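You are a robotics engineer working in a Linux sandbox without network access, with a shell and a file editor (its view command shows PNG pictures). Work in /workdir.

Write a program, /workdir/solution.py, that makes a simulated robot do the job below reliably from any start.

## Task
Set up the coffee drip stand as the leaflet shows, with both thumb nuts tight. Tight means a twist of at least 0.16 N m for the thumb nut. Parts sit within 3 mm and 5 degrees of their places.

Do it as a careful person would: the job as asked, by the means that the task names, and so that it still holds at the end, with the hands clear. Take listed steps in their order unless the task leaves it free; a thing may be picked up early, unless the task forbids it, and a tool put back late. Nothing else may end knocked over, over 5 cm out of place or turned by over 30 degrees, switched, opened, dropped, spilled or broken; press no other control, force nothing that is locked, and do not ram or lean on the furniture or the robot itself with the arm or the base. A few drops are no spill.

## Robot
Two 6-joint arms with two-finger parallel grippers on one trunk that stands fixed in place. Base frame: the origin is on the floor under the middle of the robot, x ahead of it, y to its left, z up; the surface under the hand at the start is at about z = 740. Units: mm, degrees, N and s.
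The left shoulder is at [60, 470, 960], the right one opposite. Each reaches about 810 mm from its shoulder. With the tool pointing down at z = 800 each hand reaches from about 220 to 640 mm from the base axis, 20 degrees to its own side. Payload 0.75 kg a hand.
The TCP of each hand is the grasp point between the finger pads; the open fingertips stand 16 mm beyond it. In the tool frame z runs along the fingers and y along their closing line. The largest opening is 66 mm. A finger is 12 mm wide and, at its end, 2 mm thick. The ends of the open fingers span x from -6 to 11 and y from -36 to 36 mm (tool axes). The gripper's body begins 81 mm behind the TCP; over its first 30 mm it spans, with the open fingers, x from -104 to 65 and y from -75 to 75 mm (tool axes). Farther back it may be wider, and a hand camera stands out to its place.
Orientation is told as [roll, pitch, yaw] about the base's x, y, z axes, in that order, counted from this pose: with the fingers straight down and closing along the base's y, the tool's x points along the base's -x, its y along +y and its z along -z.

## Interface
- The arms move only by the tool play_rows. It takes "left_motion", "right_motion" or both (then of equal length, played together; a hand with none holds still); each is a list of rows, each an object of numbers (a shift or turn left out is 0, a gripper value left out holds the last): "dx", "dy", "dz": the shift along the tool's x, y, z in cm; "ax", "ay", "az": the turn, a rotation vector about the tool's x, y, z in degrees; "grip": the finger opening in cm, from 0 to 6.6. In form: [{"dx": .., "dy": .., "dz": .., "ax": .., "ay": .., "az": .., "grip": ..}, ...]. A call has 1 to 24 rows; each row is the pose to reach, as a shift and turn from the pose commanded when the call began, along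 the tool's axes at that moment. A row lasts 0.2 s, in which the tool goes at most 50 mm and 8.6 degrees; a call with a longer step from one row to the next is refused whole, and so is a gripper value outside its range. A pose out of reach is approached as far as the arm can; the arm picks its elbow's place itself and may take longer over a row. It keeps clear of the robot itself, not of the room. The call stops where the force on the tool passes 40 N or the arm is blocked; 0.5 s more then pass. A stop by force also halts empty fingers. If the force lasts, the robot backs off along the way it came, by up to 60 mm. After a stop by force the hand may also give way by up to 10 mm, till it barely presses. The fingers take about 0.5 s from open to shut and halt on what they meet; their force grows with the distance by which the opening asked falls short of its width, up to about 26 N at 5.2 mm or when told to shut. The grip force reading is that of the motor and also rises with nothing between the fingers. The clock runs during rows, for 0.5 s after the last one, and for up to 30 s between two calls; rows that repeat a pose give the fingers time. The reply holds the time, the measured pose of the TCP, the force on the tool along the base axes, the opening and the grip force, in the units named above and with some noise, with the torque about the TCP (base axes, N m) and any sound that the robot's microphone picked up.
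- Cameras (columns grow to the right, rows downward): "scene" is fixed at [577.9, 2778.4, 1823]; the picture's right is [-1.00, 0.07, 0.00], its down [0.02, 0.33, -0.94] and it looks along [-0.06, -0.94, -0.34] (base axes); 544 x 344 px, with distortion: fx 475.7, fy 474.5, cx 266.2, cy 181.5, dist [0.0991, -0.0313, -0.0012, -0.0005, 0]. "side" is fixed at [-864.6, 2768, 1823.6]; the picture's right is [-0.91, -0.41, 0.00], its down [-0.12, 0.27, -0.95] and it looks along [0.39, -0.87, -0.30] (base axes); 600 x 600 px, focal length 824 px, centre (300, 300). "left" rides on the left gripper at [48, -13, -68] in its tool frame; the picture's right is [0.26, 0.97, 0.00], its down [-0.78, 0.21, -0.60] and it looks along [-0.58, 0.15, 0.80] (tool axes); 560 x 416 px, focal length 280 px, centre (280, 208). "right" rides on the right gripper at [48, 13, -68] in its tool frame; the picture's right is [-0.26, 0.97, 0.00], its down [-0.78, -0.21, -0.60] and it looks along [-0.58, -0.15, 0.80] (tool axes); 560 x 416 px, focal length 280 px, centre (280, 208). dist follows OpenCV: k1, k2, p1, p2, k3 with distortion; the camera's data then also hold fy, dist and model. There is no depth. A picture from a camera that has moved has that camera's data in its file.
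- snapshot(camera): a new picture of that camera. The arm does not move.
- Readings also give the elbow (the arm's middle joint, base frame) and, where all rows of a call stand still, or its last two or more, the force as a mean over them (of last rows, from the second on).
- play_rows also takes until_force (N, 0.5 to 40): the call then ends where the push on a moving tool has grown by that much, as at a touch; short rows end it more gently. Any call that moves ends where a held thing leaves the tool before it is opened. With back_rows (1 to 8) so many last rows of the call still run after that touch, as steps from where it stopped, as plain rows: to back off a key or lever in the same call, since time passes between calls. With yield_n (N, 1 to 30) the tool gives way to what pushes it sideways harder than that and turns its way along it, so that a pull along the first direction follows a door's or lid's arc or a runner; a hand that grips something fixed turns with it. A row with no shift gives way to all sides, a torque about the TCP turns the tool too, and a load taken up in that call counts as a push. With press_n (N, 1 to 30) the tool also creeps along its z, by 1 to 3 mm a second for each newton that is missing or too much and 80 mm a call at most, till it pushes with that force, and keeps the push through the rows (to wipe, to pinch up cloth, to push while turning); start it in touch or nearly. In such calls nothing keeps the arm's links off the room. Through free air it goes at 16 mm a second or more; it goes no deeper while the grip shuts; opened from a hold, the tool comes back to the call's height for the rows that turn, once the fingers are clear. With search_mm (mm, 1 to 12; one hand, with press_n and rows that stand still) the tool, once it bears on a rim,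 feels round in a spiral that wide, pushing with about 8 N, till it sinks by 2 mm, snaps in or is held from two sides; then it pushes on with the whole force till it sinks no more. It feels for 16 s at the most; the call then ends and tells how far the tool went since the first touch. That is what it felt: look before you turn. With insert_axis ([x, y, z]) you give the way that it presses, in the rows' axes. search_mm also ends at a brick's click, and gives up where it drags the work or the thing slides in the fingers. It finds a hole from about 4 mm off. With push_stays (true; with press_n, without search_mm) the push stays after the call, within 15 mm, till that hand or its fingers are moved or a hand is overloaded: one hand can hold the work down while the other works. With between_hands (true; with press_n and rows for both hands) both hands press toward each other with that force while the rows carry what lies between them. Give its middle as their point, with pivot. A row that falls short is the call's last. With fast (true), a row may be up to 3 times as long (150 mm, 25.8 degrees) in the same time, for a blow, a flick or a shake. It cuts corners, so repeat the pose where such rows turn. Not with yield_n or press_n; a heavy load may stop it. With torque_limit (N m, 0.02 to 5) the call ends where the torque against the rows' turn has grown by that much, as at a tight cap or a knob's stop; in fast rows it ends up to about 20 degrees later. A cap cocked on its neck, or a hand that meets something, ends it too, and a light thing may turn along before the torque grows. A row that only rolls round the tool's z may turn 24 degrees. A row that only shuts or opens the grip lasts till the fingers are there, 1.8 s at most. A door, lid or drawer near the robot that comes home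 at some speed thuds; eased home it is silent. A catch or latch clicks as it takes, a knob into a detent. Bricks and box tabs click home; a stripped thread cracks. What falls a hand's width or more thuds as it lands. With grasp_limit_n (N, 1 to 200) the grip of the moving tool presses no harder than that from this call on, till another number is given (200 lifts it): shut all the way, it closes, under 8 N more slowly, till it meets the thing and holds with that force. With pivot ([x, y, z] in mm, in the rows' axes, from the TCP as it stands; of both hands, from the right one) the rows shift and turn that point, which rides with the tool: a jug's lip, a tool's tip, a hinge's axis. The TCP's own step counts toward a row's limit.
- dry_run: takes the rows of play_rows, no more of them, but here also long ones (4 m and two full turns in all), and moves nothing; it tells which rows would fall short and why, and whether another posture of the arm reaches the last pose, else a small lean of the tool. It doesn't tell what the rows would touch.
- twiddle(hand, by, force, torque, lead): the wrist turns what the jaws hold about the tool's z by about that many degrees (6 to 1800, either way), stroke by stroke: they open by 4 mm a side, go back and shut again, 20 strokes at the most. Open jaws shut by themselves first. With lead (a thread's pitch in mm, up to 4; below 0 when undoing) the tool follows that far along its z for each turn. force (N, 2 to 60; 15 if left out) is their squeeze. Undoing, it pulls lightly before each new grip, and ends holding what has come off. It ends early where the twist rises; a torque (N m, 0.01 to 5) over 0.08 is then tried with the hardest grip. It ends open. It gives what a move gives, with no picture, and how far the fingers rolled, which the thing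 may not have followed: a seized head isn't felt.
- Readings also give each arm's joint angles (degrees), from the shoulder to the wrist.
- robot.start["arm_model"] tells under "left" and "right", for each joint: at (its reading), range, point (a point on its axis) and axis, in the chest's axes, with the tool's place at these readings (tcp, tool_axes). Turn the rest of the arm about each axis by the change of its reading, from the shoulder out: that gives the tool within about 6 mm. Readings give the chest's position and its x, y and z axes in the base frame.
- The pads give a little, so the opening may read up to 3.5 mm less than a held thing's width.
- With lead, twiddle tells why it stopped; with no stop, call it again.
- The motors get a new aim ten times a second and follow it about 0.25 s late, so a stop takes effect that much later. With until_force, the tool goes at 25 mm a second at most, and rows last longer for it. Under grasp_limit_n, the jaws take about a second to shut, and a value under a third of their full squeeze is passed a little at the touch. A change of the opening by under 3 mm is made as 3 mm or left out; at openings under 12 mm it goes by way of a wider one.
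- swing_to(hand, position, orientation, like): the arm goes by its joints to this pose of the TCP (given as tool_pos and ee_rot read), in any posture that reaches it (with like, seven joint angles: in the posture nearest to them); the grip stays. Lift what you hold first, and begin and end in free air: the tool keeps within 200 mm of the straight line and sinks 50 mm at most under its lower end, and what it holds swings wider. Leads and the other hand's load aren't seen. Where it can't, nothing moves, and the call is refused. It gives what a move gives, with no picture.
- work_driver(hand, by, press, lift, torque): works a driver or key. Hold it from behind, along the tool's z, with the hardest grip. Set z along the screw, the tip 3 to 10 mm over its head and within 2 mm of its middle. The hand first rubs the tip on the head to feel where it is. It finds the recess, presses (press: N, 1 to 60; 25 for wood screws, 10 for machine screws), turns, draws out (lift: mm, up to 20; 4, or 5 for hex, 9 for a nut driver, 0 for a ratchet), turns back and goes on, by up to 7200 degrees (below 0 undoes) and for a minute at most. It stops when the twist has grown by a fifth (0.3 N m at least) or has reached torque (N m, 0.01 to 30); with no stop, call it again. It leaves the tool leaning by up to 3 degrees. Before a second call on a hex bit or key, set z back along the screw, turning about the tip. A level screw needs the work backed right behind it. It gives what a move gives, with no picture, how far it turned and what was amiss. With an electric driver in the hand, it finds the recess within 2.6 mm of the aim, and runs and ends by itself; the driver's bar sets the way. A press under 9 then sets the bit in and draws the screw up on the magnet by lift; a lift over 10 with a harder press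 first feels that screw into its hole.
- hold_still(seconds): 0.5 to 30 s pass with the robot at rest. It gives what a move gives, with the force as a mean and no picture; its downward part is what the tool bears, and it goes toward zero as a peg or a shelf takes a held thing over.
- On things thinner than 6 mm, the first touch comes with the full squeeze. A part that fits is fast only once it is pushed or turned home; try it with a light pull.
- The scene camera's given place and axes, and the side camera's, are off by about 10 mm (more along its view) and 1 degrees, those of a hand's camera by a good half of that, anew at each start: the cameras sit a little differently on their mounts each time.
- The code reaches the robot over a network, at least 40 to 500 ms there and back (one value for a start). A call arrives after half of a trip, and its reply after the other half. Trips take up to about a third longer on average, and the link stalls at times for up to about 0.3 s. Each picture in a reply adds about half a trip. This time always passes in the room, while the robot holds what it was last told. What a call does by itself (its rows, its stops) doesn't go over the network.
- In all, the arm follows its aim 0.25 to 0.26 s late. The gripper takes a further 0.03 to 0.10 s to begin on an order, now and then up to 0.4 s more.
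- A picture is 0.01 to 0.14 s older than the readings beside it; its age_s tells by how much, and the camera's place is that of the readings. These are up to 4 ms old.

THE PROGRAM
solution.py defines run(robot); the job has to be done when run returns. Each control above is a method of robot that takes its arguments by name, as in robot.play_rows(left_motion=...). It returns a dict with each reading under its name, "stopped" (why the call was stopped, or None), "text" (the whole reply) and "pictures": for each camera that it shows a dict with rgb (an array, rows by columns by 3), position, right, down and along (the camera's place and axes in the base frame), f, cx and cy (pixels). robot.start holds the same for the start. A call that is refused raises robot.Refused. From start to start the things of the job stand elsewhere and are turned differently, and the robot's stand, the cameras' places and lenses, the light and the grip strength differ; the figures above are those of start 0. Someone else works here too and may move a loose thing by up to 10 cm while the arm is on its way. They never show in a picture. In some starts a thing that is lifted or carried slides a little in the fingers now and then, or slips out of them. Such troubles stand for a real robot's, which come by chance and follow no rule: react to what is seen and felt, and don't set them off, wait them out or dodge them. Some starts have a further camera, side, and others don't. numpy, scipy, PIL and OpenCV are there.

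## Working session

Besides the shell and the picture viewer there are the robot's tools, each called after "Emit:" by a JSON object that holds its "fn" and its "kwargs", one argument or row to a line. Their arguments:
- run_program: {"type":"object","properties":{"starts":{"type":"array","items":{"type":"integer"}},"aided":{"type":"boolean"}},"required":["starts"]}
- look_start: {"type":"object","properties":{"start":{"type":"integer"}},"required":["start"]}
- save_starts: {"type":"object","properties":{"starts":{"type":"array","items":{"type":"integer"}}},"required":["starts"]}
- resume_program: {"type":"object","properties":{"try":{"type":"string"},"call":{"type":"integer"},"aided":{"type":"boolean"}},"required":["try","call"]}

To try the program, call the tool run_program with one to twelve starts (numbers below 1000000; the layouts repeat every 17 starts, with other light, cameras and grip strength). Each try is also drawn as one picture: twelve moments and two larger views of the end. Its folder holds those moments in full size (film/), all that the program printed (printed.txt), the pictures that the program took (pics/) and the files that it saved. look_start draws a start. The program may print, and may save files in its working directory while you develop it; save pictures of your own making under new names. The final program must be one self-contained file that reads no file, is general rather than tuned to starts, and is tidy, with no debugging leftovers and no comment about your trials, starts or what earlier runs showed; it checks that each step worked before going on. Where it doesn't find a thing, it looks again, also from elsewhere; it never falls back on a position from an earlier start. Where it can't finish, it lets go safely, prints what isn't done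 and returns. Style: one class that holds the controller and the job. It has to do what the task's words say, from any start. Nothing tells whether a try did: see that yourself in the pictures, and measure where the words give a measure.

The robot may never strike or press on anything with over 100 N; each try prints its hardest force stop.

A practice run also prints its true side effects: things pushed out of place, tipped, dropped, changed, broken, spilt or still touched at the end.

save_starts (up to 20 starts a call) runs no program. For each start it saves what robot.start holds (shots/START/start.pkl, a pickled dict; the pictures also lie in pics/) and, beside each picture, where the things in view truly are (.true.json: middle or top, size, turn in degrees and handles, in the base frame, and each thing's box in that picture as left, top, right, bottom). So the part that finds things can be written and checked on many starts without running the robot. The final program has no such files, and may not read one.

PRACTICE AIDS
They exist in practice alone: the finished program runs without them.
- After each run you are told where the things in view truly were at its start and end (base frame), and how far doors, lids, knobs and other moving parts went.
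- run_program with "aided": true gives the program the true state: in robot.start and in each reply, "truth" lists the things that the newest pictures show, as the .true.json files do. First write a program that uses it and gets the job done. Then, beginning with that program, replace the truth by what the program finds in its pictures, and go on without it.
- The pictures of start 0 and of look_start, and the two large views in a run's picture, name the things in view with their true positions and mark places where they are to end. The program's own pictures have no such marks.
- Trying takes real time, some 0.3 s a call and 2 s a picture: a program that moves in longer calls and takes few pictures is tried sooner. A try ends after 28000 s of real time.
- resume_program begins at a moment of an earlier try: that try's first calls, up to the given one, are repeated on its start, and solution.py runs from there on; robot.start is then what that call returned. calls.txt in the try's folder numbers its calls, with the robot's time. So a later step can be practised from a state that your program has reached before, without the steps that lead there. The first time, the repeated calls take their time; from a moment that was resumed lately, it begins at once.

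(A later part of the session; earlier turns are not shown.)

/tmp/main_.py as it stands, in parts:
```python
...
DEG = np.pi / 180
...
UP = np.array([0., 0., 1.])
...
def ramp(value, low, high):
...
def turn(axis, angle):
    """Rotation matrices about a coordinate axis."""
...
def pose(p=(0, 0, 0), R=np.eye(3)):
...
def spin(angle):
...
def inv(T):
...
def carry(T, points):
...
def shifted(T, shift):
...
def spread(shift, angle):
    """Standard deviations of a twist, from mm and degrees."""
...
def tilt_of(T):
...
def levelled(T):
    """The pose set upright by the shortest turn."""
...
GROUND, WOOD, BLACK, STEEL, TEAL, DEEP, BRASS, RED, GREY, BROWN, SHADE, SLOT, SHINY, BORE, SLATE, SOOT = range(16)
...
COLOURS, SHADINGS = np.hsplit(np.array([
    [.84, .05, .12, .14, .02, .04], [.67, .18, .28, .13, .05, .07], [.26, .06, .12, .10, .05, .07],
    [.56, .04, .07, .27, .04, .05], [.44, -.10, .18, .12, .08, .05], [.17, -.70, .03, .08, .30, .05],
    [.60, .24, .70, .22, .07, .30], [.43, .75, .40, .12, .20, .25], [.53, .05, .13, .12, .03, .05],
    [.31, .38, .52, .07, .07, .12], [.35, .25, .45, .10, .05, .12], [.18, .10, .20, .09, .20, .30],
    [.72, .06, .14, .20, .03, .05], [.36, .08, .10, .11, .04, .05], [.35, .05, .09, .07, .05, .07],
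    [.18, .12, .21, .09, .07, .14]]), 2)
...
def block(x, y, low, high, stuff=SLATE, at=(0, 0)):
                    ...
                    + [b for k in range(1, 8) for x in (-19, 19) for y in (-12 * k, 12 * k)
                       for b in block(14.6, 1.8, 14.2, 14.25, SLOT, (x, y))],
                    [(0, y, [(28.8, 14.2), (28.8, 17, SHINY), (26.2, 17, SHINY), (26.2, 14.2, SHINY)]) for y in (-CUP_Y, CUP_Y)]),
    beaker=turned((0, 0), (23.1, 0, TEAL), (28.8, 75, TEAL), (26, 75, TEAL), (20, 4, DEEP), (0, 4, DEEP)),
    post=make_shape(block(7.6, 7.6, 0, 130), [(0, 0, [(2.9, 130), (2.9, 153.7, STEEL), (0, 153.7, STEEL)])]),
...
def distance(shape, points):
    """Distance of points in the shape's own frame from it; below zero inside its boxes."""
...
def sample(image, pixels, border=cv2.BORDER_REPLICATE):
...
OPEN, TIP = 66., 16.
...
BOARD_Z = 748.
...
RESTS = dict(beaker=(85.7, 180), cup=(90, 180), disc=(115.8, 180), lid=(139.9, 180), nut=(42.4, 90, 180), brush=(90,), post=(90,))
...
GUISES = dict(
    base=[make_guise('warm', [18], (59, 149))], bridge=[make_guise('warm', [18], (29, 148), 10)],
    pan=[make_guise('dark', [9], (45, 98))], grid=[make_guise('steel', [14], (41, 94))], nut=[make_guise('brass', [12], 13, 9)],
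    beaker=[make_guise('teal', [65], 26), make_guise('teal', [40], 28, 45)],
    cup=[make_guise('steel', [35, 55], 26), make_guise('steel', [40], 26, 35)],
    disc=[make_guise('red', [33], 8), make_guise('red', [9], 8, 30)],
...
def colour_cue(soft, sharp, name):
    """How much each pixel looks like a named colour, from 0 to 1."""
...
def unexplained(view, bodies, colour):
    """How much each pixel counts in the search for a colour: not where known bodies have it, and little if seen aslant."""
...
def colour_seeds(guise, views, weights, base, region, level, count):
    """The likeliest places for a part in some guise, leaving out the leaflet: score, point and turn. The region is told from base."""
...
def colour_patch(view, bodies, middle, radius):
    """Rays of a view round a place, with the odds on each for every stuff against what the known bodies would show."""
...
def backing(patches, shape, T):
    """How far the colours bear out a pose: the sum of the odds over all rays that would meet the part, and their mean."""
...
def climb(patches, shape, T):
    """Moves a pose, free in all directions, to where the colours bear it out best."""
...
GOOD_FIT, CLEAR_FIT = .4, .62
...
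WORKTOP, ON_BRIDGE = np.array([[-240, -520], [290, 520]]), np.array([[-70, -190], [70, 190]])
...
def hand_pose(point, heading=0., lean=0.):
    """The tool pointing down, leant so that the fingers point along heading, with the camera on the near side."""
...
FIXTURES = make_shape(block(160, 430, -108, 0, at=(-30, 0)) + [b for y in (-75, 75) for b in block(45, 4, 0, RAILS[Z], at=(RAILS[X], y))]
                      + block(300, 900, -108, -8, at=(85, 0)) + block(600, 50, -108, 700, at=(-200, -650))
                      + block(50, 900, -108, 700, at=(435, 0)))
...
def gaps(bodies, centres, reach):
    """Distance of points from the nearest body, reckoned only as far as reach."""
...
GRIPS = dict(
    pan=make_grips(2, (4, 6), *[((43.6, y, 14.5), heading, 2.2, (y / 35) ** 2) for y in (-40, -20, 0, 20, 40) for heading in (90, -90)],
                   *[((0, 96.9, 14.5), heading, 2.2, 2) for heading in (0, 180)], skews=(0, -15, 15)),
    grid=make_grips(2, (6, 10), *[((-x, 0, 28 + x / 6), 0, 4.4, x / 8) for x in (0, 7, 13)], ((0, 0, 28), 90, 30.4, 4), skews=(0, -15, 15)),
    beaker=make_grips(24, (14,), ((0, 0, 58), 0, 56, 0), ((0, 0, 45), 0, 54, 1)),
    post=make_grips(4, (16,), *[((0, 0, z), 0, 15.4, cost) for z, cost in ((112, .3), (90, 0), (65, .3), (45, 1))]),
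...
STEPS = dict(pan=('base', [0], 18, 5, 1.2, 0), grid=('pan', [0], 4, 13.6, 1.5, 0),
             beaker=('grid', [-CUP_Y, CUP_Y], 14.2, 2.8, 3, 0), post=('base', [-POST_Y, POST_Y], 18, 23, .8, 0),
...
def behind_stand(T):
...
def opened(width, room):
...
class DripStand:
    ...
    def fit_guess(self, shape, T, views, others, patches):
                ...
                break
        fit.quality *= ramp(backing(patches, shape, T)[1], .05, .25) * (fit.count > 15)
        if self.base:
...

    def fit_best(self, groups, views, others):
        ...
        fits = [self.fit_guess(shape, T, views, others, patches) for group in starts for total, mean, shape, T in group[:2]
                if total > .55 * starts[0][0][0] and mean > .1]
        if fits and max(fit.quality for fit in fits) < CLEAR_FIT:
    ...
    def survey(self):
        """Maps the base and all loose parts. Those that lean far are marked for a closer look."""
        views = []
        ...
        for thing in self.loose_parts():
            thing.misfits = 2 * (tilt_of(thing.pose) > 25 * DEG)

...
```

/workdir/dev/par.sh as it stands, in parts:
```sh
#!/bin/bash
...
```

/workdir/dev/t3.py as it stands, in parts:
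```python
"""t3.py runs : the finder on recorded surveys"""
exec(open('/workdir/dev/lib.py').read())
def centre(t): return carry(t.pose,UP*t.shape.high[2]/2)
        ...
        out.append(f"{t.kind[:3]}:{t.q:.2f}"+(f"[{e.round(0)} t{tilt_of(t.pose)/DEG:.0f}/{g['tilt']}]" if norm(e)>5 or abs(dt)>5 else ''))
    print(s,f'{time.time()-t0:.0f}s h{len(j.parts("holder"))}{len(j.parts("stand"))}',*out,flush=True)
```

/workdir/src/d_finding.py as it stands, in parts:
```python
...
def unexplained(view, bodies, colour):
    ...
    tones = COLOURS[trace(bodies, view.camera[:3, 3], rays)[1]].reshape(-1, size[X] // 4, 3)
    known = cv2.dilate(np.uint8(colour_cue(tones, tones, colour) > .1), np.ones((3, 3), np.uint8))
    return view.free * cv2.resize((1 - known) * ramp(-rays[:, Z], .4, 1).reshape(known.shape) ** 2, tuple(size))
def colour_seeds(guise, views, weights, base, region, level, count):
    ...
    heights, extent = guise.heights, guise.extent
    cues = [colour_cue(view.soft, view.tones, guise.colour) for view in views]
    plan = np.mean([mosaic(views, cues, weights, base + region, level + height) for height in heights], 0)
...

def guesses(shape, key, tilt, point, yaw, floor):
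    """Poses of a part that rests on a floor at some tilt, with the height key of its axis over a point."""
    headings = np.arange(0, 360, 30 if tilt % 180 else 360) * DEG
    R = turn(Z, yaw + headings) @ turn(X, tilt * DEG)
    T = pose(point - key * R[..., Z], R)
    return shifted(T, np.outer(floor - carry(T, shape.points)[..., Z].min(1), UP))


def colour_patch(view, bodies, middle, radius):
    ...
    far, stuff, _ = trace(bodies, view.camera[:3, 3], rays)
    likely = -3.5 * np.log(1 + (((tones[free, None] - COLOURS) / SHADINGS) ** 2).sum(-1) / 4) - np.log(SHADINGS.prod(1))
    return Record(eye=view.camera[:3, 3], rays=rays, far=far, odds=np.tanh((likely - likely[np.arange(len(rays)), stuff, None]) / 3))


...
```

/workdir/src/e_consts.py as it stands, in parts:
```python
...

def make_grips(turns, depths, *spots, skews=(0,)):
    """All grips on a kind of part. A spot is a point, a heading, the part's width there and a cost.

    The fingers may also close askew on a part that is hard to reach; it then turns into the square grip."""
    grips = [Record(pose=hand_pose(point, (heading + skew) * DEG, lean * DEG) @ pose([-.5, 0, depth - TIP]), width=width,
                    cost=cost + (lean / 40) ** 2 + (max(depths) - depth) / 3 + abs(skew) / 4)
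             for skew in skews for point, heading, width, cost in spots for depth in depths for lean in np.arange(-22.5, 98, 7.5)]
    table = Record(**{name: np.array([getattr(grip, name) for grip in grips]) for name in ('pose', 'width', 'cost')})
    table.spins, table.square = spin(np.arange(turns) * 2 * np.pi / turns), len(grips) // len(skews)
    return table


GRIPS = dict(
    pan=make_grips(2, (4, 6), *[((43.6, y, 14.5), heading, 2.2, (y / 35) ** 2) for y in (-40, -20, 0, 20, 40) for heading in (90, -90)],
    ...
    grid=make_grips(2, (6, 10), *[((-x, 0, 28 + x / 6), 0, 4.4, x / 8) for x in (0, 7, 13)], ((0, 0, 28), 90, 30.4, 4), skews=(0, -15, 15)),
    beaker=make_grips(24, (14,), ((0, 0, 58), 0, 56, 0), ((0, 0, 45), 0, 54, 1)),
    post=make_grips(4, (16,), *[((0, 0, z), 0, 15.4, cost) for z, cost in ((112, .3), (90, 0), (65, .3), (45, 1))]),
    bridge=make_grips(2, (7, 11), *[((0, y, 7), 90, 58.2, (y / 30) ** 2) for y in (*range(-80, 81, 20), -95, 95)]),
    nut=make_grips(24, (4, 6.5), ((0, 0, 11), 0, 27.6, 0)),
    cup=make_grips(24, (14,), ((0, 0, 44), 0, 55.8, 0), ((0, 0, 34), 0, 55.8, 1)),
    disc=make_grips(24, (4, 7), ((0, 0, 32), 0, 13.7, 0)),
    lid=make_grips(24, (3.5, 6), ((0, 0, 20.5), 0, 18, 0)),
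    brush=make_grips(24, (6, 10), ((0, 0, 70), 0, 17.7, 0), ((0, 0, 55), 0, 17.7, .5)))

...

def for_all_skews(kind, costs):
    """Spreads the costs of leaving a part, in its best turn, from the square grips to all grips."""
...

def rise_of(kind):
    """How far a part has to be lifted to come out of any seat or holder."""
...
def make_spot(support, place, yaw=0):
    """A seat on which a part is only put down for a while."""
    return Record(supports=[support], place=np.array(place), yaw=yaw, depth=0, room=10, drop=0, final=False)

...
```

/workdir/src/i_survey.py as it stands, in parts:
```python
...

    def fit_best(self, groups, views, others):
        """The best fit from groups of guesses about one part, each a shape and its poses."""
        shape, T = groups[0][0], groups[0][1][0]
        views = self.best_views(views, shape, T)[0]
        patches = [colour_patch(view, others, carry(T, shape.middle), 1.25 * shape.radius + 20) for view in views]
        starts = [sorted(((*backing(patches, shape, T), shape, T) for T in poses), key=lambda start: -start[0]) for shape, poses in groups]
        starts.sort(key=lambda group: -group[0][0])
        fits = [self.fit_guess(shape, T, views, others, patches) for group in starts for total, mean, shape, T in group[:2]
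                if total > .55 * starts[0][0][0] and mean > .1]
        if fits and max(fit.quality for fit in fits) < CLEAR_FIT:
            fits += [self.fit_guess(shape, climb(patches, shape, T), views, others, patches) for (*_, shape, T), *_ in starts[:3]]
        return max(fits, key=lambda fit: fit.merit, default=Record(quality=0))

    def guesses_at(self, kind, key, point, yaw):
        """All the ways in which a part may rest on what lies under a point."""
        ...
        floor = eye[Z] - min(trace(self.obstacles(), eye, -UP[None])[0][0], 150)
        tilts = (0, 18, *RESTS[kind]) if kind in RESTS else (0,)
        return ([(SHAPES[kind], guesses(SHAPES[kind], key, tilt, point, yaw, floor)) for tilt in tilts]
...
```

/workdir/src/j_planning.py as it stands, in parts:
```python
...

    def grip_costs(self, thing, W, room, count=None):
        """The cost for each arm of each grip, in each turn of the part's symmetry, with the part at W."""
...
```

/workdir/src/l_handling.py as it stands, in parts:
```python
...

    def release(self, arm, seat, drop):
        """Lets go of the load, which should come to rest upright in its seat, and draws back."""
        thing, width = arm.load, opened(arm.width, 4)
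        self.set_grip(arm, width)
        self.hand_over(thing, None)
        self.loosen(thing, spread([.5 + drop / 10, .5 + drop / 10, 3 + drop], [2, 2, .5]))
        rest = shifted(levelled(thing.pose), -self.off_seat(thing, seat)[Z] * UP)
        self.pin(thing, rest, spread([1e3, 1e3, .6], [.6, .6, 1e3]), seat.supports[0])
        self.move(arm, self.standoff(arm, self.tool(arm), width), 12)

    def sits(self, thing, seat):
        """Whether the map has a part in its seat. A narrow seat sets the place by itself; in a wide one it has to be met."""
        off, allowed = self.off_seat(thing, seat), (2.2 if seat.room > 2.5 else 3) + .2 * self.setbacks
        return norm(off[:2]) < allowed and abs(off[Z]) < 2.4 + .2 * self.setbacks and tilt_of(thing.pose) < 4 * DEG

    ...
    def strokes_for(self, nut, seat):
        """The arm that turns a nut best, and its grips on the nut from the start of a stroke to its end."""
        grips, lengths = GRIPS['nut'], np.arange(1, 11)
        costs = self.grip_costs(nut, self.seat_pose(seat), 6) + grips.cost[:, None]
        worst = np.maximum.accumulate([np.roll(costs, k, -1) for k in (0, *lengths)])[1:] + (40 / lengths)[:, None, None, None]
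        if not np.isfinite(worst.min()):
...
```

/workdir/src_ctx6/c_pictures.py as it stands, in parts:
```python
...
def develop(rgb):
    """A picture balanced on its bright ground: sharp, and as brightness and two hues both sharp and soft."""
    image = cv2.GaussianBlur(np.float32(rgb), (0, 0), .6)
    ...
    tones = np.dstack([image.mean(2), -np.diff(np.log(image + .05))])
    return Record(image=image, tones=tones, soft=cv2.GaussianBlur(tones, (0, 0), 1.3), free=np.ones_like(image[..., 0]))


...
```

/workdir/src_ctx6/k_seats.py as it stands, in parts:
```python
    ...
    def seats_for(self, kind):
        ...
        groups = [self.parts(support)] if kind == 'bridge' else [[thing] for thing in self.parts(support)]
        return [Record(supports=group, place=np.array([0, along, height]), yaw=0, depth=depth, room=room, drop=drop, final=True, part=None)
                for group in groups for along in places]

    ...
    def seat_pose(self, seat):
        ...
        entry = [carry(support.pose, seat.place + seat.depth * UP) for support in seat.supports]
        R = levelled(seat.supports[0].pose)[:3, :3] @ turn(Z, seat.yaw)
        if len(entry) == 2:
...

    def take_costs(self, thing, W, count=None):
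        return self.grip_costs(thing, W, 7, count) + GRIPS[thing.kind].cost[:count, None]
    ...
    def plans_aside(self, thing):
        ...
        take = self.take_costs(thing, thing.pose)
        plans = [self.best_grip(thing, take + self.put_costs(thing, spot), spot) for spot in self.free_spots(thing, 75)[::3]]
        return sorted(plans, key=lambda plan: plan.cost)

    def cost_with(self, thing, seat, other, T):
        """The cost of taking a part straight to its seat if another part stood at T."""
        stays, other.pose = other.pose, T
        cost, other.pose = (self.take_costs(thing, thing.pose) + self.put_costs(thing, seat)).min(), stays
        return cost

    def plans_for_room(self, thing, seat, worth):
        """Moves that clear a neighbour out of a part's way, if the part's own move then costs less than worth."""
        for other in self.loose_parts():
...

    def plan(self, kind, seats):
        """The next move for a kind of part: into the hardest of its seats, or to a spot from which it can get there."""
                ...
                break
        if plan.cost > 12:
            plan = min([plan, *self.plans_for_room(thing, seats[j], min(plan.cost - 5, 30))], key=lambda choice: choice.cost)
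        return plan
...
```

```bash
cd /workdir && cat > /tmp/e2.py <<'E'
exec(open('/workdir/dev/ed.py').read())
sub("""                       for b in block(14.6, 1.8, 14.2, 14.25, SLOT, (x, y))],
""","""                       for b in block(14.6, 1.8, 14.2, 14.25, SLOT, (x, y))]
                    + [b for x in (-35.2, 35.2) for y in (-87.5, 87.5) for b in block(1.5, 1.5, 0, 12.8, STEEL, (x, y))],
""")
sub("[.35, .05, .09, .07, .05, .07],","[.37, .05, .09, .10, .05, .07],")
sub("fit.quality *= ramp(backing(patches, shape, T)[1], .05, .25) * (fit.count > 15)","fit.quality = (fit.quality - .3 * ramp(backing(patches, shape, T)[1], .25, .05)) * (fit.count > 15)")
sub("and mean > .1]","and mean > .05]")
sub("thing.misfits = 2 * (tilt_of(thing.pose) > 25 * DEG)","thing.misfits = 2 * (tilt_of(thing.pose) > 8 * DEG)")
sub("Those that lean far are marked","Those that lean are marked")
E
python3 /tmp/e2.py; cat > dev/t12.py <<'E'
"""t12.py run kind calls : the finder on recorded views, with the map of the last one"""
exec(open('/workdir/dev/lib.py').read())
run,kind=sys.argv[1:3]; calls=[int(c) for c in sys.argv[3:]]
RAW,PIC,S=recorded(run); j=restored(run,'pan'); j.things=[]
for k,T,q in S[calls[-1]]['things']:
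    t=j.add_thing(k,T,spread(1,1)); t.placed=k=='base' or T[2,3]>762
j.base=j.things[0]; V=[shot_view(PIC[c],S[c]) for c in calls]
print([(t['centre'],t['tilt']) for t in S[calls[0]]['truth'] or [] if KIND.get(t['name'])==kind])
for W in [[v] for v in V]+[V]:
    t0=time.time(); F=j.find(kind,W,1,least=.2); print([v.call for v in W],[(round(f.quality,2),carry(f.pose,f.shape.middle),round(tilt_of(f.pose)/DEG)) for f in F],f'{time.time()-t0:.0f}s')
for f in F: j.add_thing(kind,f.pose,spread(1,1))
sheet([overlay(j,v) for v in V],min(3,len(V)))
E
python3 dev/t12.py 019_start59 grid 129 132 135 138; dev/par.sh dev/t3.py 019_start59 019_start60 019_start62 019_start66 019_start55 019_start63
```

```text
[([587.0, -125.0, 779.0], 23)]
[129] [] 0s
[132] [] 0s
[135] [] 0s
[138] [] 0s
[129, 132, 135, 138] [] 0s
59 38s h21 base:0.84 NOBASE bri:0.54 pan:0.84 gri:0.66 lid:0.88 lid:0.85 bea:0.63 bea:0.58 pos:0.67 pos:0.65 bru:0.77 dis:0.76 dis:0.76 cup:0.56 cup:0.52 nut:0.79 nut:0.58[[-1. -0.  0.] t5/11]
62 40s h21 base:0.78 base:0.72 bri:0.66 pan:0.89 gri:0.77 lid:0.82 lid:0.62 bea:0.66 bea:0.64 pos:0.77 pos:0.76 bru:0.77 dis:0.80 dis:0.68 cup:0.64 cup:0.53 nut:0.84 nut:0.71
55 20s h21 base:0.79 base:0.81 bri:0.57 pan:0.87 gri:0.77 lid:0.86 lid:0.83 bea:0.70 bea:0.66 pos:0.74 pos:0.73 bru:0.79 dis:0.81 dis:0.75 cup:0.64 cup:0.58 nut:0.82[[-0. -1. -0.] t15/10] nut:0.64
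60 22s h21 base:0.84 base:0.84 bri:0.71 pan:0.95 gri:0.75 lid:0.90 lid:0.83 bea:0.74 bea:0.69 pos:0.77 pos:0.71 bru:0.78 dis:0.79 dis:0.71 cup:0.63 cup:0.61 nut:0.82 nut:0.66[[-0.  1.  0.] t5/11]
66 31s h21 base:0.83 base:0.79 bri:0.65 pan:0.88 gri:0.76 lid:0.79 lid:0.77 bea:0.69 bea:0.67 pos:0.73 pos:0.72 bru:0.81 dis:0.78 dis:0.75 cup:0.57 cup:0.56 nut:0.82 nut:0.67
63 31s h21 base:0.73 base:0.69 bri:0.69 pan:0.91 gri:0.75 lid:0.72 lid:0.72 bea:0.69 bea:0.65 pos:0.76 pos:0.70 bru:0.78 dis:0.80 dis:0.74 cup:0.63 cup:0.58 nut:0.82 nut:0.76
```

View /workdir/v/a.png

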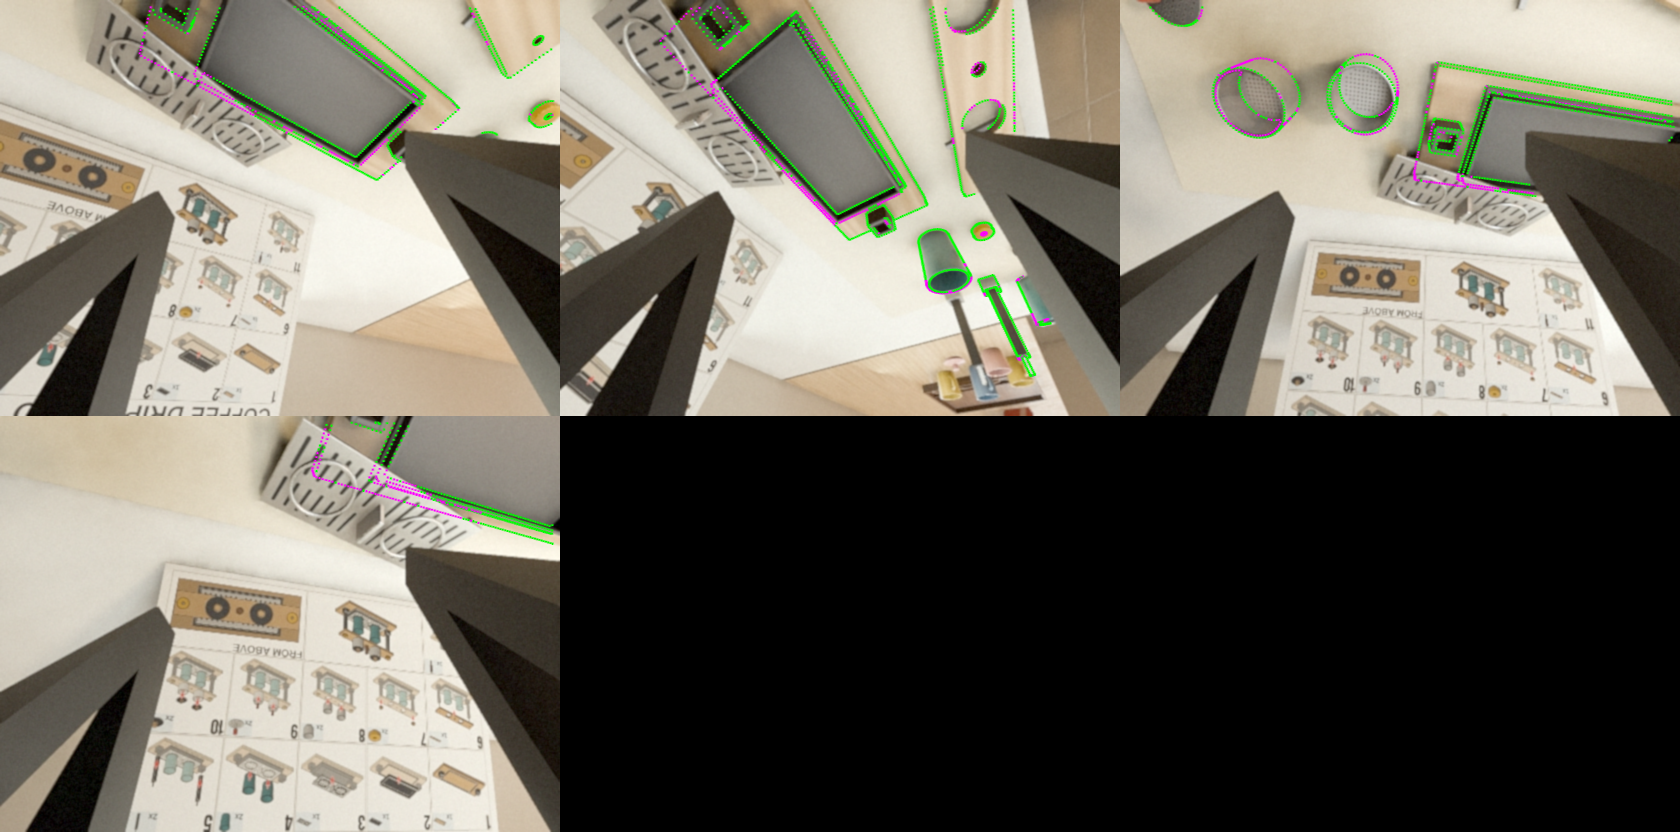

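```bash
cd /workdir && cat > /tmp/d3.py <<'E'
import sys; sys.argv=['','019_start59','grid','129','132','135','138']
exec(open('/workdir/dev/t12.py').read().split('for W in')[0])
known=j.bodies(); g=GUISES[kind][0]
for W in (V[:1],V):
    weights=[unexplained(v,known,g.colour) for v in W]
    print(colour_seeds(g,W,weights,j.board[:2,3],WORKTOP,BOARD_Z,3))
cues=[colour_cue(v.soft,v.tones,g.colour) for v in V]
sheet([np.uint8(255*np.dstack([c,c*w,w])) for c,w in zip(cues,weights)],2,scale=.7)
E
python3 /tmp/d3.py
```

```text
[([587.0, -125.0, 779.0], 23)]
[(np.float32(0.5767868), array([ 589.1 , -120.63,  762.  ]), np.float64(-0.2617993877991494)), (np.float32(0.430508), array([ 591.1 , -170.63,  762.  ]), np.float64(-0.17453292519943295)), (np.float32(0.37562558), array([605.1 , -72.63, 762.  ]), np.float64(-0.17453292519943295))]
[(np.float32(0.5876726), array([ 587.1 , -118.63,  762.  ]), np.float64(-0.2617993877991494)), (np.float32(0.4515296), array([ 577.1 , -168.63,  762.  ]), np.float64(-0.3490658503988659)), (np.float32(0.4203713), array([597.1 , -68.63, 762.  ]), np.float64(-0.17453292519943295))]
```

View /workdir/v/a.png

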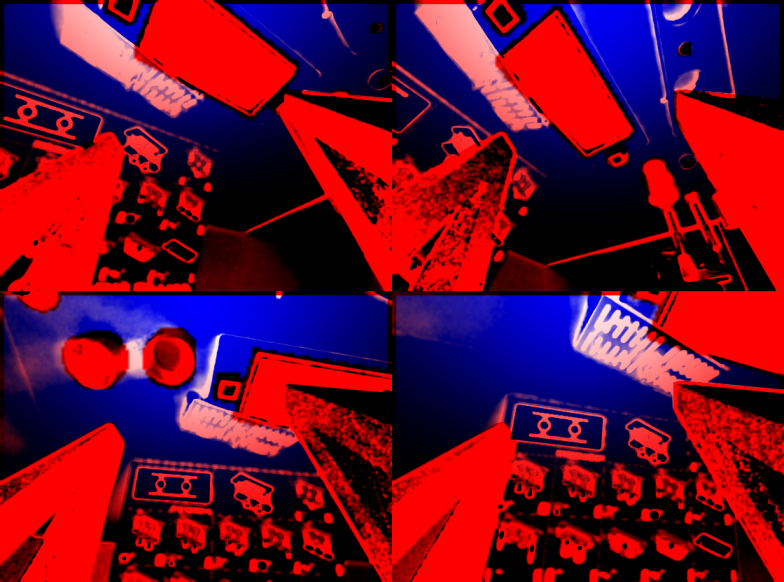

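```bash
cd /workdir && cat > /tmp/d3.py <<'E'
import sys; sys.argv=['','019_start59','grid','129','132','135','138']
exec(open('/workdir/dev/t12.py').read().split('for W in')[0])
fg=j.fit_guess
def g(shape,T,views,others,patches):
    f=fg(shape,T,views,others,patches); gap=gaps([(FIXTURES,j.board),*others],carry(f.pose,shape.points),40).min()
    print('  ',T[:3,3],f'{tilt_of(T)/DEG:.0f} ->',f.pose[:3,3],f'tilt {tilt_of(f.pose)/DEG:.0f} q{f.quality:.2f} n{f.count:.0f} back',np.round(backing(patches,shape,f.pose),2),f'gap {gap:.1f} cover {j.best_views(views,shape,f.pose)[1]:.2f}',[v.call for v in views]); g.v=views; return f
j.fit_guess=g
fb=j.fit_best
def b(groups,views,others):
    shape,T=groups[0][0],groups[0][1][0]; P=[colour_patch(view, others, carry(T, shape.middle), 1.25 * shape.radius + 20) for view in j.best_views(views, shape, T)[0]]
    print('seed',T[:3,3],backing(P,shape,T)); return fb(groups,views,others)
j.fit_best=b
F=j.find(kind,V,1,least=.2)
E
python3 /tmp/d3.py
```

```text
[([587.0, -125.0, 779.0], 23)]
seed [ 587.1  -118.63  748.01] (np.float64(-46.93737441472636), np.float64(-0.0613560449865704))
seed [ 577.1  -168.63  748.01] (np.float64(-146.81963144652033), np.float64(-0.18081235399817774))
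seed [597.1  -68.63 748.01] (np.float64(-117.2221536644931), np.float64(-0.1540369956169423))
seed [663.1  -58.63 740.01] (np.float64(-164.9343344510012), np.float64(-0.18871205314759865))
```

```bash
cd /workdir && cat > /tmp/e3.py <<'E'
exec(open('/workdir/dev/ed.py').read())
sub('''    """A picture balanced on its bright ground: sharp, and as brightness and two hues both sharp and soft."""''',
    '''    """A picture balanced on its bright ground: sharp, as brightness and two hues both sharp and soft, and its fine pattern."""''')
sub("""    return Record(image=image, tones=tones, soft=cv2.GaussianBlur(tones, (0, 0), 1.3), free=np.ones_like(image[..., 0]))
""","""    soft = cv2.GaussianBlur(tones, (0, 0), 1.3)
    pattern = np.float32(ramp(cv2.blur(np.abs(tones - soft)[..., 0], (7, 7)), .015, .035))
    return Record(image=image, tones=tones, soft=soft, pattern=pattern, free=np.ones_like(pattern))
""")
redef('colour_cue','''
def colour_cue(tones, name, pattern=0):
    """How much each pixel looks like a named colour, from 0 to 1."""
    light, redness, yellowness = np.moveaxis(tones, -1, 0)
    warmth = redness + yellowness / 2
    return dict(warm=ramp(warmth, .15, .23) * ramp(light, .15, .3), brass=ramp(yellowness, .2, .5) * ramp(redness, .55, .45),
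                teal=ramp(redness, -.02, -.22), red=ramp(redness, .4, .55), brown=ramp(warmth, .32, .5) * ramp(light, .55, .45),
                dark=ramp(light, .58, .44) * ramp(np.abs(redness), .27, .18),
                steel=np.maximum(ramp(light, .75, .55), pattern) * ramp(warmth, .25, .19))[name]
''')
sub("colour_cue(tones, tones, colour)","colour_cue(tones, colour)")
sub("colour_cue(view.soft, view.tones, guise.colour)","colour_cue(view.soft, guise.colour, view.pattern)")
sub("""- np.log(SHADINGS.prod(1))
""","""- np.log(SHADINGS.prod(1))
    likely[:, STEEL] += 4 * sample(view.pattern, pixels[None])[0, free]
""")
redef('fit_best','''
    def fit_best(self, groups, views, others):
        """The best fit from groups of guesses about one part, each a shape and its poses."""
        shape, T = groups[0][0], groups[0][1][0]
        views = self.best_views(views, shape, T)[0]
        patches = [colour_patch(view, others, carry(T, shape.middle), 1.25 * shape.radius + 20) for view in views]
        starts = [sorted(((*backing(patches, shape, T), shape, T) for T in poses), key=lambda start: -start[0]) for shape, poses in groups]
        starts.sort(key=lambda group: -group[0][0])
        fits = [self.fit_guess(shape, T, views, others, patches) for group in starts for total, mean, shape, T in group[:2]
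                if total > .55 * starts[0][0][0] and mean > .05]
        if starts[0][0][1] > 0 and all(fit.quality < CLEAR_FIT for fit in fits):
            fits += [self.fit_guess(shape, climb(patches, shape, T), views, others, patches) for (*_, shape, T), *_ in starts[:3]]
        return max(fits, key=lambda fit: fit.merit, default=Record(quality=0))
''')
redef('guesses','''
def guesses(shape, key, tilt, point, yaw, floor):
    """Poses of a part that rests on a floor, tilted to any side, with the height key of its axis over a point."""
    towards = turn(Z, np.arange(0, 360, 30 if tilt % 180 else 360) * DEG)
    R = turn(Z, yaw) @ towards @ turn(X, tilt * DEG) @ (np.swapaxes(towards, 1, 2) if tilt < 30 else np.eye(3))
    T = pose(point - key * R[..., Z], R)
    return shifted(T, np.outer(floor - carry(T, shape.points)[..., Z].min(1), UP))
''')
sub("tilts = (0, 18, *RESTS[kind]) if kind in RESTS else (0,)","tilts = (0, 18, *RESTS[kind]) if kind in RESTS else (0, 10, 25) if self.base else (0,)")
E
python3 /tmp/e3.py; python3 /tmp/d3.py;  python3 dev/t12.py 019_start59 grid 129 132 135 138
```

```text
[([587.0, -125.0, 779.0], 23)]
seed [ 587.1  -118.63  748.01] (np.float64(201.5973353471323), np.float64(0.26352592855834284))
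   [ 581.38 -117.09  763.52] 25 -> [ 581.1  -121.83  763.26] tilt 23 q0.68 n598 back [344.7    0.38] gap 0.7 cover 2.83 [129, 135, 138]
   [ 582.92 -114.44  779.93] 25 -> [ 581.95 -120.88  774.32] tilt 23 q0.24 n620 back [268.94   0.27] gap 2.9 cover 2.78 [129, 135, 138]
   [ 584.75 -118.    754.38] 10 -> [ 581.13 -121.82  763.23] tilt 23 q0.68 n600 back [344.06   0.38] gap 0.7 cover 2.83 [129, 135, 138]
   [ 584.75 -119.26  761.12] 10 -> [ 581.03 -121.84  763.39] tilt 23 q0.68 n603 back [350.49   0.38] gap 0.9 cover 2.83 [129, 135, 138]
   [ 587.1  -118.63  748.01] 0 -> [ 579.68 -120.41  758.36] tilt 7 q0.19 n710 back [233.21   0.22] gap -3.6 cover 2.80 [129, 135, 138]
[([587.0, -125.0, 779.0], 23)]
[129] [(np.float64(0.68), array([ 588.05, -123.2 ,  779.53]), 23)] 1s
[132] [(np.float64(0.66), array([ 587.62, -123.29,  780.37]), 23)] 1s
[135] [(np.float64(0.72), array([ 587.8 , -123.21,  780.04]), 23)] 1s
[138] [(np.float64(0.75), array([ 587.88, -123.73,  780.49]), 23)] 1s
[129, 132, 135, 138] [(np.float64(0.68), array([ 588.01, -123.2 ,  779.58]), 23)] 1s
```

```bash
cd /workdir && cat > /tmp/e4.py <<'E'
exec(open('/workdir/dev/ed.py').read())
redef('make_grips','''
def make_grips(turns, depths, *spots, skews=(0,)):
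    """All grips on a kind of part. A spot is a point, a heading, the part's width there and a cost.

    The fingers may also close askew on a part that is hard to reach; it then turns into the square grip."""
    leans = np.arange(-165, 166, 7.5) if turns > 2 else np.arange(-37.5, 98, 7.5)
    grips = [Record(pose=hand_pose(point, (heading + skew) * DEG, lean * DEG) @ pose([-.5, 0, depth - TIP]), width=width,
                    cost=cost + min((lean / 40) ** 2, abs(lean) / 20) + (max(depths) - depth) / 3 + abs(skew) / 4)
             for skew in skews for point, heading, width, cost in spots for depth in depths for lean in leans]
    table = Record(**{name: np.array([getattr(grip, name) for grip in grips]) for name in ('pose', 'width', 'cost')})
    table.spins, table.square = spin(np.arange(turns) * 2 * np.pi / turns), len(grips) // len(skews)
    return table
''')
sub("post=make_grips(4, (16,),","post=make_grips(4, (16, 3.5),")
sub("nut=make_grips(24, (4, 6.5), ((0, 0, 11), 0, 27.6, 0)),","nut=make_grips(24, (4, 6.5), ((0, 0, 11), 0, 27.6, 0), ((0, 0, 6.5), 0, 27.6, 5)),")
sub("lid=make_grips(24, (3.5, 6), ((0, 0, 20.5), 0, 18, 0)),","lid=make_grips(24, (3.5, 6), ((0, 0, 20.5), 0, 18, 0), ((0, 0, 6.7), 0, 58.2, 12)),")
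sub("brush=make_grips(24, (6, 10),","brush=make_grips(24, (5, 10),")
sub("return Record(supports=[support], place=np.array(place), yaw=yaw, depth=0, room=10, drop=0, final=False)","return Record(supports=[support], place=np.array(place), yaw=yaw, tilt=0, depth=0, room=10, drop=0, final=False)")
sub("""        return [Record(supports=group, place=np.array([0, along, height]), yaw=0, depth=depth, room=room, drop=drop, final=True, part=None)
                for group in groups for along in places]""","""        return [Record(supports=group, place=np.array([0, along, height]), yaw=0, tilt=0, depth=depth, room=room, drop=drop,
                       final=True, part=None) for group in groups for along in places]""")
sub("R = levelled(seat.supports[0].pose)[:3, :3] @ turn(Z, seat.yaw)","R = levelled(seat.supports[0].pose)[:3, :3] @ turn(Z, seat.yaw) @ turn(X, seat.tilt)")
sub('''    def plan(self, kind, seats):''','''    def plans_to_tip(self, thing, take):
        """Moves that turn a fallen part toward upright as far as a hand can, and let it drop the rest of the way."""
        for spot in self.free_spots(thing, 80):
            spot.tilt = self.dice.uniform(10 * DEG, min(tilt_of(thing.pose) - 40 * DEG, 95 * DEG))
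            leaning = thing.shape.points @ turn(X, spot.tilt).T
            spot.place = spot.place - turn(Z, spot.yaw) @ [0, leaning[:, Y].mean(), leaning[:, Z].min()]
            yield self.best_grip(thing, take + self.put_costs(thing, spot) + 12 + spot.tilt / (5 * DEG), spot)

    def plan(self, kind, seats):''')
sub("""        if plan.cost > 12:
            plan = min([plan, *self.plans_for_room""","""        if plan.cost > 25 and tilt_of(thing.pose) > 60 * DEG:
            plan = min([plan, *self.plans_to_tip(thing, takes[i])], key=lambda choice: choice.cost)
        if plan.cost > 12:
            plan = min([plan, *self.plans_for_room""")
redef('release','''
    def release(self, arm, seat, drop):
        """Lets go of the load and draws back. The load should come to rest upright; if it was let go leaning, it has to be found again."""
        thing, width = arm.load, opened(arm.width, 4)
        self.set_grip(arm, width)
        if seat.tilt:
            self.forget(thing)
        else:
            self.hand_over(thing, None)
            self.loosen(thing, spread([.5 + drop / 10, .5 + drop / 10, 3 + drop], [2, 2, .5]))
            rest = shifted(levelled(thing.pose), -self.off_seat(thing, seat)[Z] * UP)
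            self.pin(thing, rest, spread([1e3, 1e3, .6], [.6, .6, 1e3]), seat.supports[0])
        self.move(arm, self.standoff(arm, self.tool(arm), width), 12)
''')
E
python3 /tmp/e4.py; cat > dev/t13.py <<'E'
"""t13.py kinds : plans for fallen parts"""
exec(open('/workdir/dev/t6.py').read().split("if __name__")[0])
def staged(s,kind):
    j=fake(s)
    for k in STEPS:
        seats=j.seats_for(k)
        if k==kind: return j,seats
        for t,x in zip(j.parts(k),seats): t.pose=j.seat_pose(x); t.placed=True
def fallen(j,t,tilt,rng):
    t.pose=shifted(t.pose,-1000*UP)
    while True:
        p=carry(j.board,np.r_[rng.uniform([-170,-330],[110,330]),0]); T=guesses(t.shape,t.shape.middle[Z],tilt,p,rng.uniform(0,6.28),BOARD_Z)[0]
        P=carry(T,t.shape.points); P[:,Z]=np.maximum(P[:,Z],BOARD_Z+6)
        if gaps(j.obstacles(t),P,10).min()>3 and not behind_stand(inv(j.board)@T): t.pose=T; return
for kind in sys.argv[1:]:
    rng=np.random.default_rng(1)
    for tilt in RESTS[kind]:
        out=[]; t0=time.time()
        for s in (0,1,2,5,7,8,11,6):
            j,seats=staged(s,kind); P=j.parts(kind)
            if len(P)>1: P[1].pose=j.seat_pose(seats[1]); P[1].placed=True
            fallen(j,P[0],tilt,rng); p=j.plan(kind,seats[:1])
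            out.append(f"{p.cost:.0f}/{180-tilt_of(p.grip)/DEG:.0f}"+('' if p.seat.final else f'>{p.seat.tilt/DEG:.0f}')+('' if p.thing is P[0] else p.thing.kind) if np.isfinite(p.cost) else f'INF{np.int32(P[0].pose[:2,3]-j.board[:2,3])}')
        print(kind,tilt,f'{time.time()-t0:.0f}s',*out,flush=True)
E
timeout 570 dev/par.sh dev/t13.py beaker cup post brush
```

```text
(no output)
```

```bash
cd /workdir && cat /tmp/o1 /tmp/o2; pkill -f t13.py; nproc; uptime
```

```text
beaker 85.7 146s 1/45 7/52 3/60 INF[-86  27] 9/60 6/60 8/30>0 26/105>43
cup 90 41s 2/52 5/68 13/60>0 13/75 2/52 9/60 3/60 2/45
2
 17:43:26 up  7:29,  0 users,  load average: 1.88, 1.86, 1.54
```

```bash
cd /workdir && cat > /tmp/e5.py <<'E'
exec(open('/workdir/dev/ed.py').read())
redef('for_all_skews','''
def promising(kind, costs):
    """For each arm, the square grips that cost not much more than the best grip, in some turn and skew."""
    return costs.reshape(2, -1, GRIPS[kind].square, costs.shape[-1]).min((1, 3)) < costs.min() + 14
''')
redef('grip_costs','''
    def grip_costs(self, thing, W, room, wanted):
        """The cost for each arm of each wanted grip, in each turn of the part's symmetry, with the part at W."""
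        grips = GRIPS[thing.kind]
        costs = np.full((2, len(grips.cost), len(grips.spins)), np.inf)
        for arm, cost, rows in zip(self.arms, costs, map(np.flatnonzero, wanted)):
            T = W @ grips.spins @ grips.pose[rows, None]
            cost[rows] = self.holding_costs(arm, thing, T, grips.width[rows, None], room, [(thing.shape, W)])
        return costs
''')
redef('put_costs','''
    def put_costs(self, thing, seat, take):
        """The cost of leaving a part in its best turn, for the grips that are promising by the costs of taking it."""
        grips, wanted = GRIPS[thing.kind], promising(thing.kind, take)
        costs = [self.grip_costs(thing, shifted(self.seat_pose(seat), drop * UP), 3.5, wanted) + cost for drop, cost in self.drops(seat)]
        return np.min(costs, (0, 3))[:, np.arange(len(grips.cost)) % grips.square, None]
''')
redef('take_costs','''
    def take_costs(self, thing, W, put=None):
        """The cost of taking a part at W, for all grips or for those that are promising by the costs of leaving it."""
        cost = GRIPS[thing.kind].cost[:, None]
        wanted = np.ones((2, len(cost))) if put is None else promising(thing.kind, put + cost)
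        return self.grip_costs(thing, W, 7, wanted) + cost
''')
sub("take + self.put_costs(thing, spot), spot) for spot in","take + self.put_costs(thing, spot, take), spot) for spot in")
sub("take + self.put_costs(thing, spot) + 12","take + self.put_costs(thing, spot, take) + 12")
redef('cost_with','''
    def cost_with(self, thing, seat, other, T):
        """The cost of taking a part straight to its seat if another part stood at T."""
        stays, other.pose = other.pose, T
        take = self.take_costs(thing, thing.pose)
        cost, other.pose = (take + self.put_costs(thing, seat, take)).min(), stays
        return cost
''')
redef('plan','''
    def plan(self, kind, seats):
        """The next move for a kind of part: into the hardest of its seats, or to a spot from which it can get there."""
        things = [thing for thing in self.parts(kind) if not thing.placed]
        if not things:
            raise RuntimeError('no %s was found' % kind)
        takes = [self.take_costs(thing, thing.pose) for thing in things]
        puts = [self.put_costs(things[0], seat, np.zeros_like(takes[0])) for seat in seats]
        costs = np.minimum([[(take + put).min() for put in puts] for take in takes], 20) + [1e-3 * min(put.min(), 20) for put in puts]
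        i, j = max(zip(*linear_sum_assignment(costs)), key=lambda pair: costs[pair])
        thing, take, put = things[i], takes[i], puts[j]
        plan = self.best_grip(thing, take + put, seats[j])
        for k, spot in enumerate(self.free_spots(thing, 150) if plan.cost > 6 else []):
            staged = self.best_grip(thing, take + self.put_costs(thing, spot, take) + 4, spot)
            if staged.cost + put.min() < plan.cost:
                staged.cost += (self.take_costs(thing, self.seat_pose(spot), put) + put).min()
                plan = cheapest(plan, staged)
            if k > 20 and plan.cost < 6 + k / 5:
                break
        if plan.cost > 25 and tilt_of(thing.pose) > 60 * DEG:
            plan = cheapest(plan, *self.plans_to_tip(thing, take))
        if plan.cost > 12:
            plan = cheapest(plan, *self.plans_for_room(thing, seats[j], min(plan.cost - 5, 30)))
        return plan
''')
sub('''def rise_of(kind):''','''def cheapest(*plans):
    return min(plans, key=lambda plan: plan.cost)


def rise_of(kind):''')
sub("""        grips, lengths = GRIPS['nut'], np.arange(1, 11)
        costs = self.grip_costs(nut, self.seat_pose(seat), 6) + grips.cost[:, None]
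""","""        grips, lengths = GRIPS['nut'], np.arange(1, 11)
        costs = self.grip_costs(nut, self.seat_pose(seat), 6, [grips.cost < 4] * 2) + grips.cost[:, None]
""")
sub("beaker=make_grips(24, (14,),","beaker=make_grips(24, (14, 4),")
sub("cup=make_grips(24, (14,),","cup=make_grips(24, (14, 4),")
E
python3 /tmp/e5.py; cat > /tmp/p1.py <<'E'
import sys; sys.argv=['']
exec(open('/workdir/dev/t13.py').read())
import cProfile,pstats
rng=np.random.default_rng(1); j,seats=staged(0,'cup'); P=j.parts('cup'); P[1].pose=j.seat_pose(seats[1]); P[1].placed=True
fallen(j,P[0],180,rng); cProfile.run("p=j.plan('cup',seats[:1])",'/tmp/prof'); print(p.cost,p.seat.tilt); pstats.Stats('/tmp/prof').sort_stats('cumtime').print_stats(16)
E
python3 /tmp/p1.py | cut -c1-130 | grep -v '^$'
```

```text
32.99570993623076 1.0150253435639722
Thu Dec 24 17:44:25 2026    /tmp/prof
         582815 function calls in 4.710 seconds
   Ordered by: cumulative time
   List reduced from 169 to 16 due to restriction <16>
   ncalls  tottime  percall  cumtime  percall filename:lineno(function)
        1    0.000    0.000    4.710    4.710 {built-in method builtins.exec}
        1    0.000    0.000    4.710    4.710 <string>:1(<module>)
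        1    0.002    0.002    4.710    4.710 /tmp/main_.py:1524(plan)
      240    0.017    0.000    4.191    0.017 /tmp/main_.py:1393(grip_costs)
      480    0.024    0.000    4.170    0.009 /tmp/main_.py:1372(holding_costs)
      386    0.928    0.002    3.848    0.010 /tmp/main_.py:787(gaps)
      192    0.010    0.000    3.657    0.019 /tmp/main_.py:1359(pose_cost)
      235    0.005    0.000    2.284    0.010 /tmp/main_.py:1474(put_costs)
        5    0.000    0.000    1.973    0.395 /tmp/main_.py:1480(take_costs)
       81    0.005    0.000    1.932    0.024 /tmp/main_.py:1516(plans_to_tip)
    19073    1.894    0.000    1.894    0.000 {method 'reduce' of 'numpy.ufunc' objects}
        1    0.000    0.000    1.557    1.557 /tmp/main_.py:1507(plans_for_room)
        4    0.000    0.000    1.557    0.389 /tmp/main_.py:1500(cost_with)
     1172    0.437    0.000    1.481    0.001 /tmp/main_.py:321(distance)
     4505    0.004    0.000    0.851    0.000 {method 'all' of 'numpy.ndarray' objects}
```

```bash
cd /workdir && cat > /tmp/e6.py <<'E'
exec(open('/workdir/dev/ed.py').read())
redef('gaps','''
def gaps(bodies, centres, reach):
    """Distance of points from the nearest body, reckoned only as far as reach."""
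    points, gap = centres.reshape(-1, 3), np.broadcast_to(reach, centres.shape[:-1]).astype(float).ravel()
    for shape, T in bodies:
        near, half = np.arange(len(points)), shape.high - shape.middle
        for k, middle in zip((Y, Z, X), (carry(T, shape.middle) @ T[:3, :3])[[Y, Z, X]]):
            near = near[np.abs((points if k == Y else points[near]) @ T[:3, k] - middle) - half[k] < gap[near]]
        if len(near):
            gap[near] = np.minimum(gap[near], distance(shape, carry(inv(T), points[near])))
    return gap.reshape(centres.shape[:-1])
''')
E
python3 /tmp/e6.py; python3 /tmp/p1.py | cut -c1-130 | grep -v '^$' | head -14
```

```text
32.99570993623076 1.0150253435639722
Thu Dec 24 17:44:41 2026    /tmp/prof
         482901 function calls in 3.008 seconds
   Ordered by: cumulative time
   List reduced from 169 to 16 due to restriction <16>
   ncalls  tottime  percall  cumtime  percall filename:lineno(function)
        1    0.000    0.000    3.008    3.008 {built-in method builtins.exec}
        1    0.000    0.000    3.008    3.008 <string>:1(<module>)
        1    0.002    0.002    3.008    3.008 /tmp/main_.py:1525(plan)
      240    0.016    0.000    2.630    0.011 /tmp/main_.py:1394(grip_costs)
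      480    0.022    0.000    2.609    0.005 /tmp/main_.py:1373(holding_costs)
      386    0.618    0.002    2.187    0.006 /tmp/main_.py:787(gaps)
      192    0.008    0.000    2.120    0.011 /tmp/main_.py:1360(pose_cost)
      235    0.004    0.000    1.628    0.007 /tmp/main_.py:1475(put_costs)
```

```bash
cd /workdir && cat > /tmp/e6.py <<'E'
exec(open('/workdir/dev/ed.py').read())
redef('gaps','''
def gaps(bodies, centres, reach):
    """Distance of points from the nearest body, reckoned only as far as reach."""
    points, gap = centres.reshape(-1, 3), np.broadcast_to(reach, centres.shape[:-1]).astype(float).ravel()
    for shape, T in bodies:
        near = np.arange(len(points))
        for axis, low, high in zip(T[:3, :3].T, shape.low, shape.high):
            along = points.take(near, 0) @ axis - T[:3, 3] @ axis
            near = near[np.maximum(low - along, along - high) < gap[near]]
        if len(near):
            gap[near] = np.minimum(gap[near], distance(shape, carry(inv(T), points[near])))
    return gap.reshape(centres.shape[:-1])
''')
E
python3 /tmp/e6.py; python3 /tmp/p1.py | cut -c1-130 | grep -v '^$' | head -3; timeout 560 dev/par.sh dev/t13.py beaker cup post brush nut disc lid; pkill -f t13.py
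```

```text
32.99570993623076 1.0150253435639722
Thu Dec 24 17:44:56 2026    /tmp/prof
         470214 function calls in 2.824 seconds
beaker 85.7 19s 1/45 6/45 3/60 5/52 7/60>0 6/60 6/60>0 22/90>0
beaker 180 23s 33/128>60 36/128>83 36/128>71 40/135>89 50/128>64 35/135>61 33/135>64 36/135>87
post 90 9s 9/52 INF[  59 -192] 22/75>0 11/60 12/68>0 15/82>0 11/68>0 12/0>0cup
nut 42.4 8s 1/45 4/68 6/38>0 4/30 3/8 2/38 1/22 9/45
nut 90 6s 2/52 5/68 4/68 5/75 5/68 3/52 19/82>0 INF[  98 -238]
nut 180 17s 41/135>77 43/135>71 41/128>65 41/135>65 46/150>91 39/120>65 39/128>65 INF[  25 -245]
lid 139.9 19s 27/98 26/90 36/90 39/112 18/75 25/82 18/82 26/82>0
lid 180 16s 31/98 42/98 46/128>76 46/105 46/128>75 47/135>79 45/128>74 44/120>59
cup 90 12s 2/52 5/68 9/52>0 10/75 2/52 9/68 3/60 2/45
cup 180 31s 22/98>0 33/120>40 35/128>75 33/128>64 33/128>64 35/120>45 26/98>0 34/128>71
brush 90 12s 6/52 5/60 24/98>0 15/90>0 5/60 9/52 5/52 5/52
disc 115.8 16s 10/75>0 17/75 28/98>0 31/112>53 13/82>0 16/75>0 13/82>0 11/68
disc 180 7s INF[-158   18] INF[-152   93] INF[-128  210] INF[  50 -203] INF[ 71 248] INF[ -93 -325] INF[ 31 221] INF[-109   91]
```

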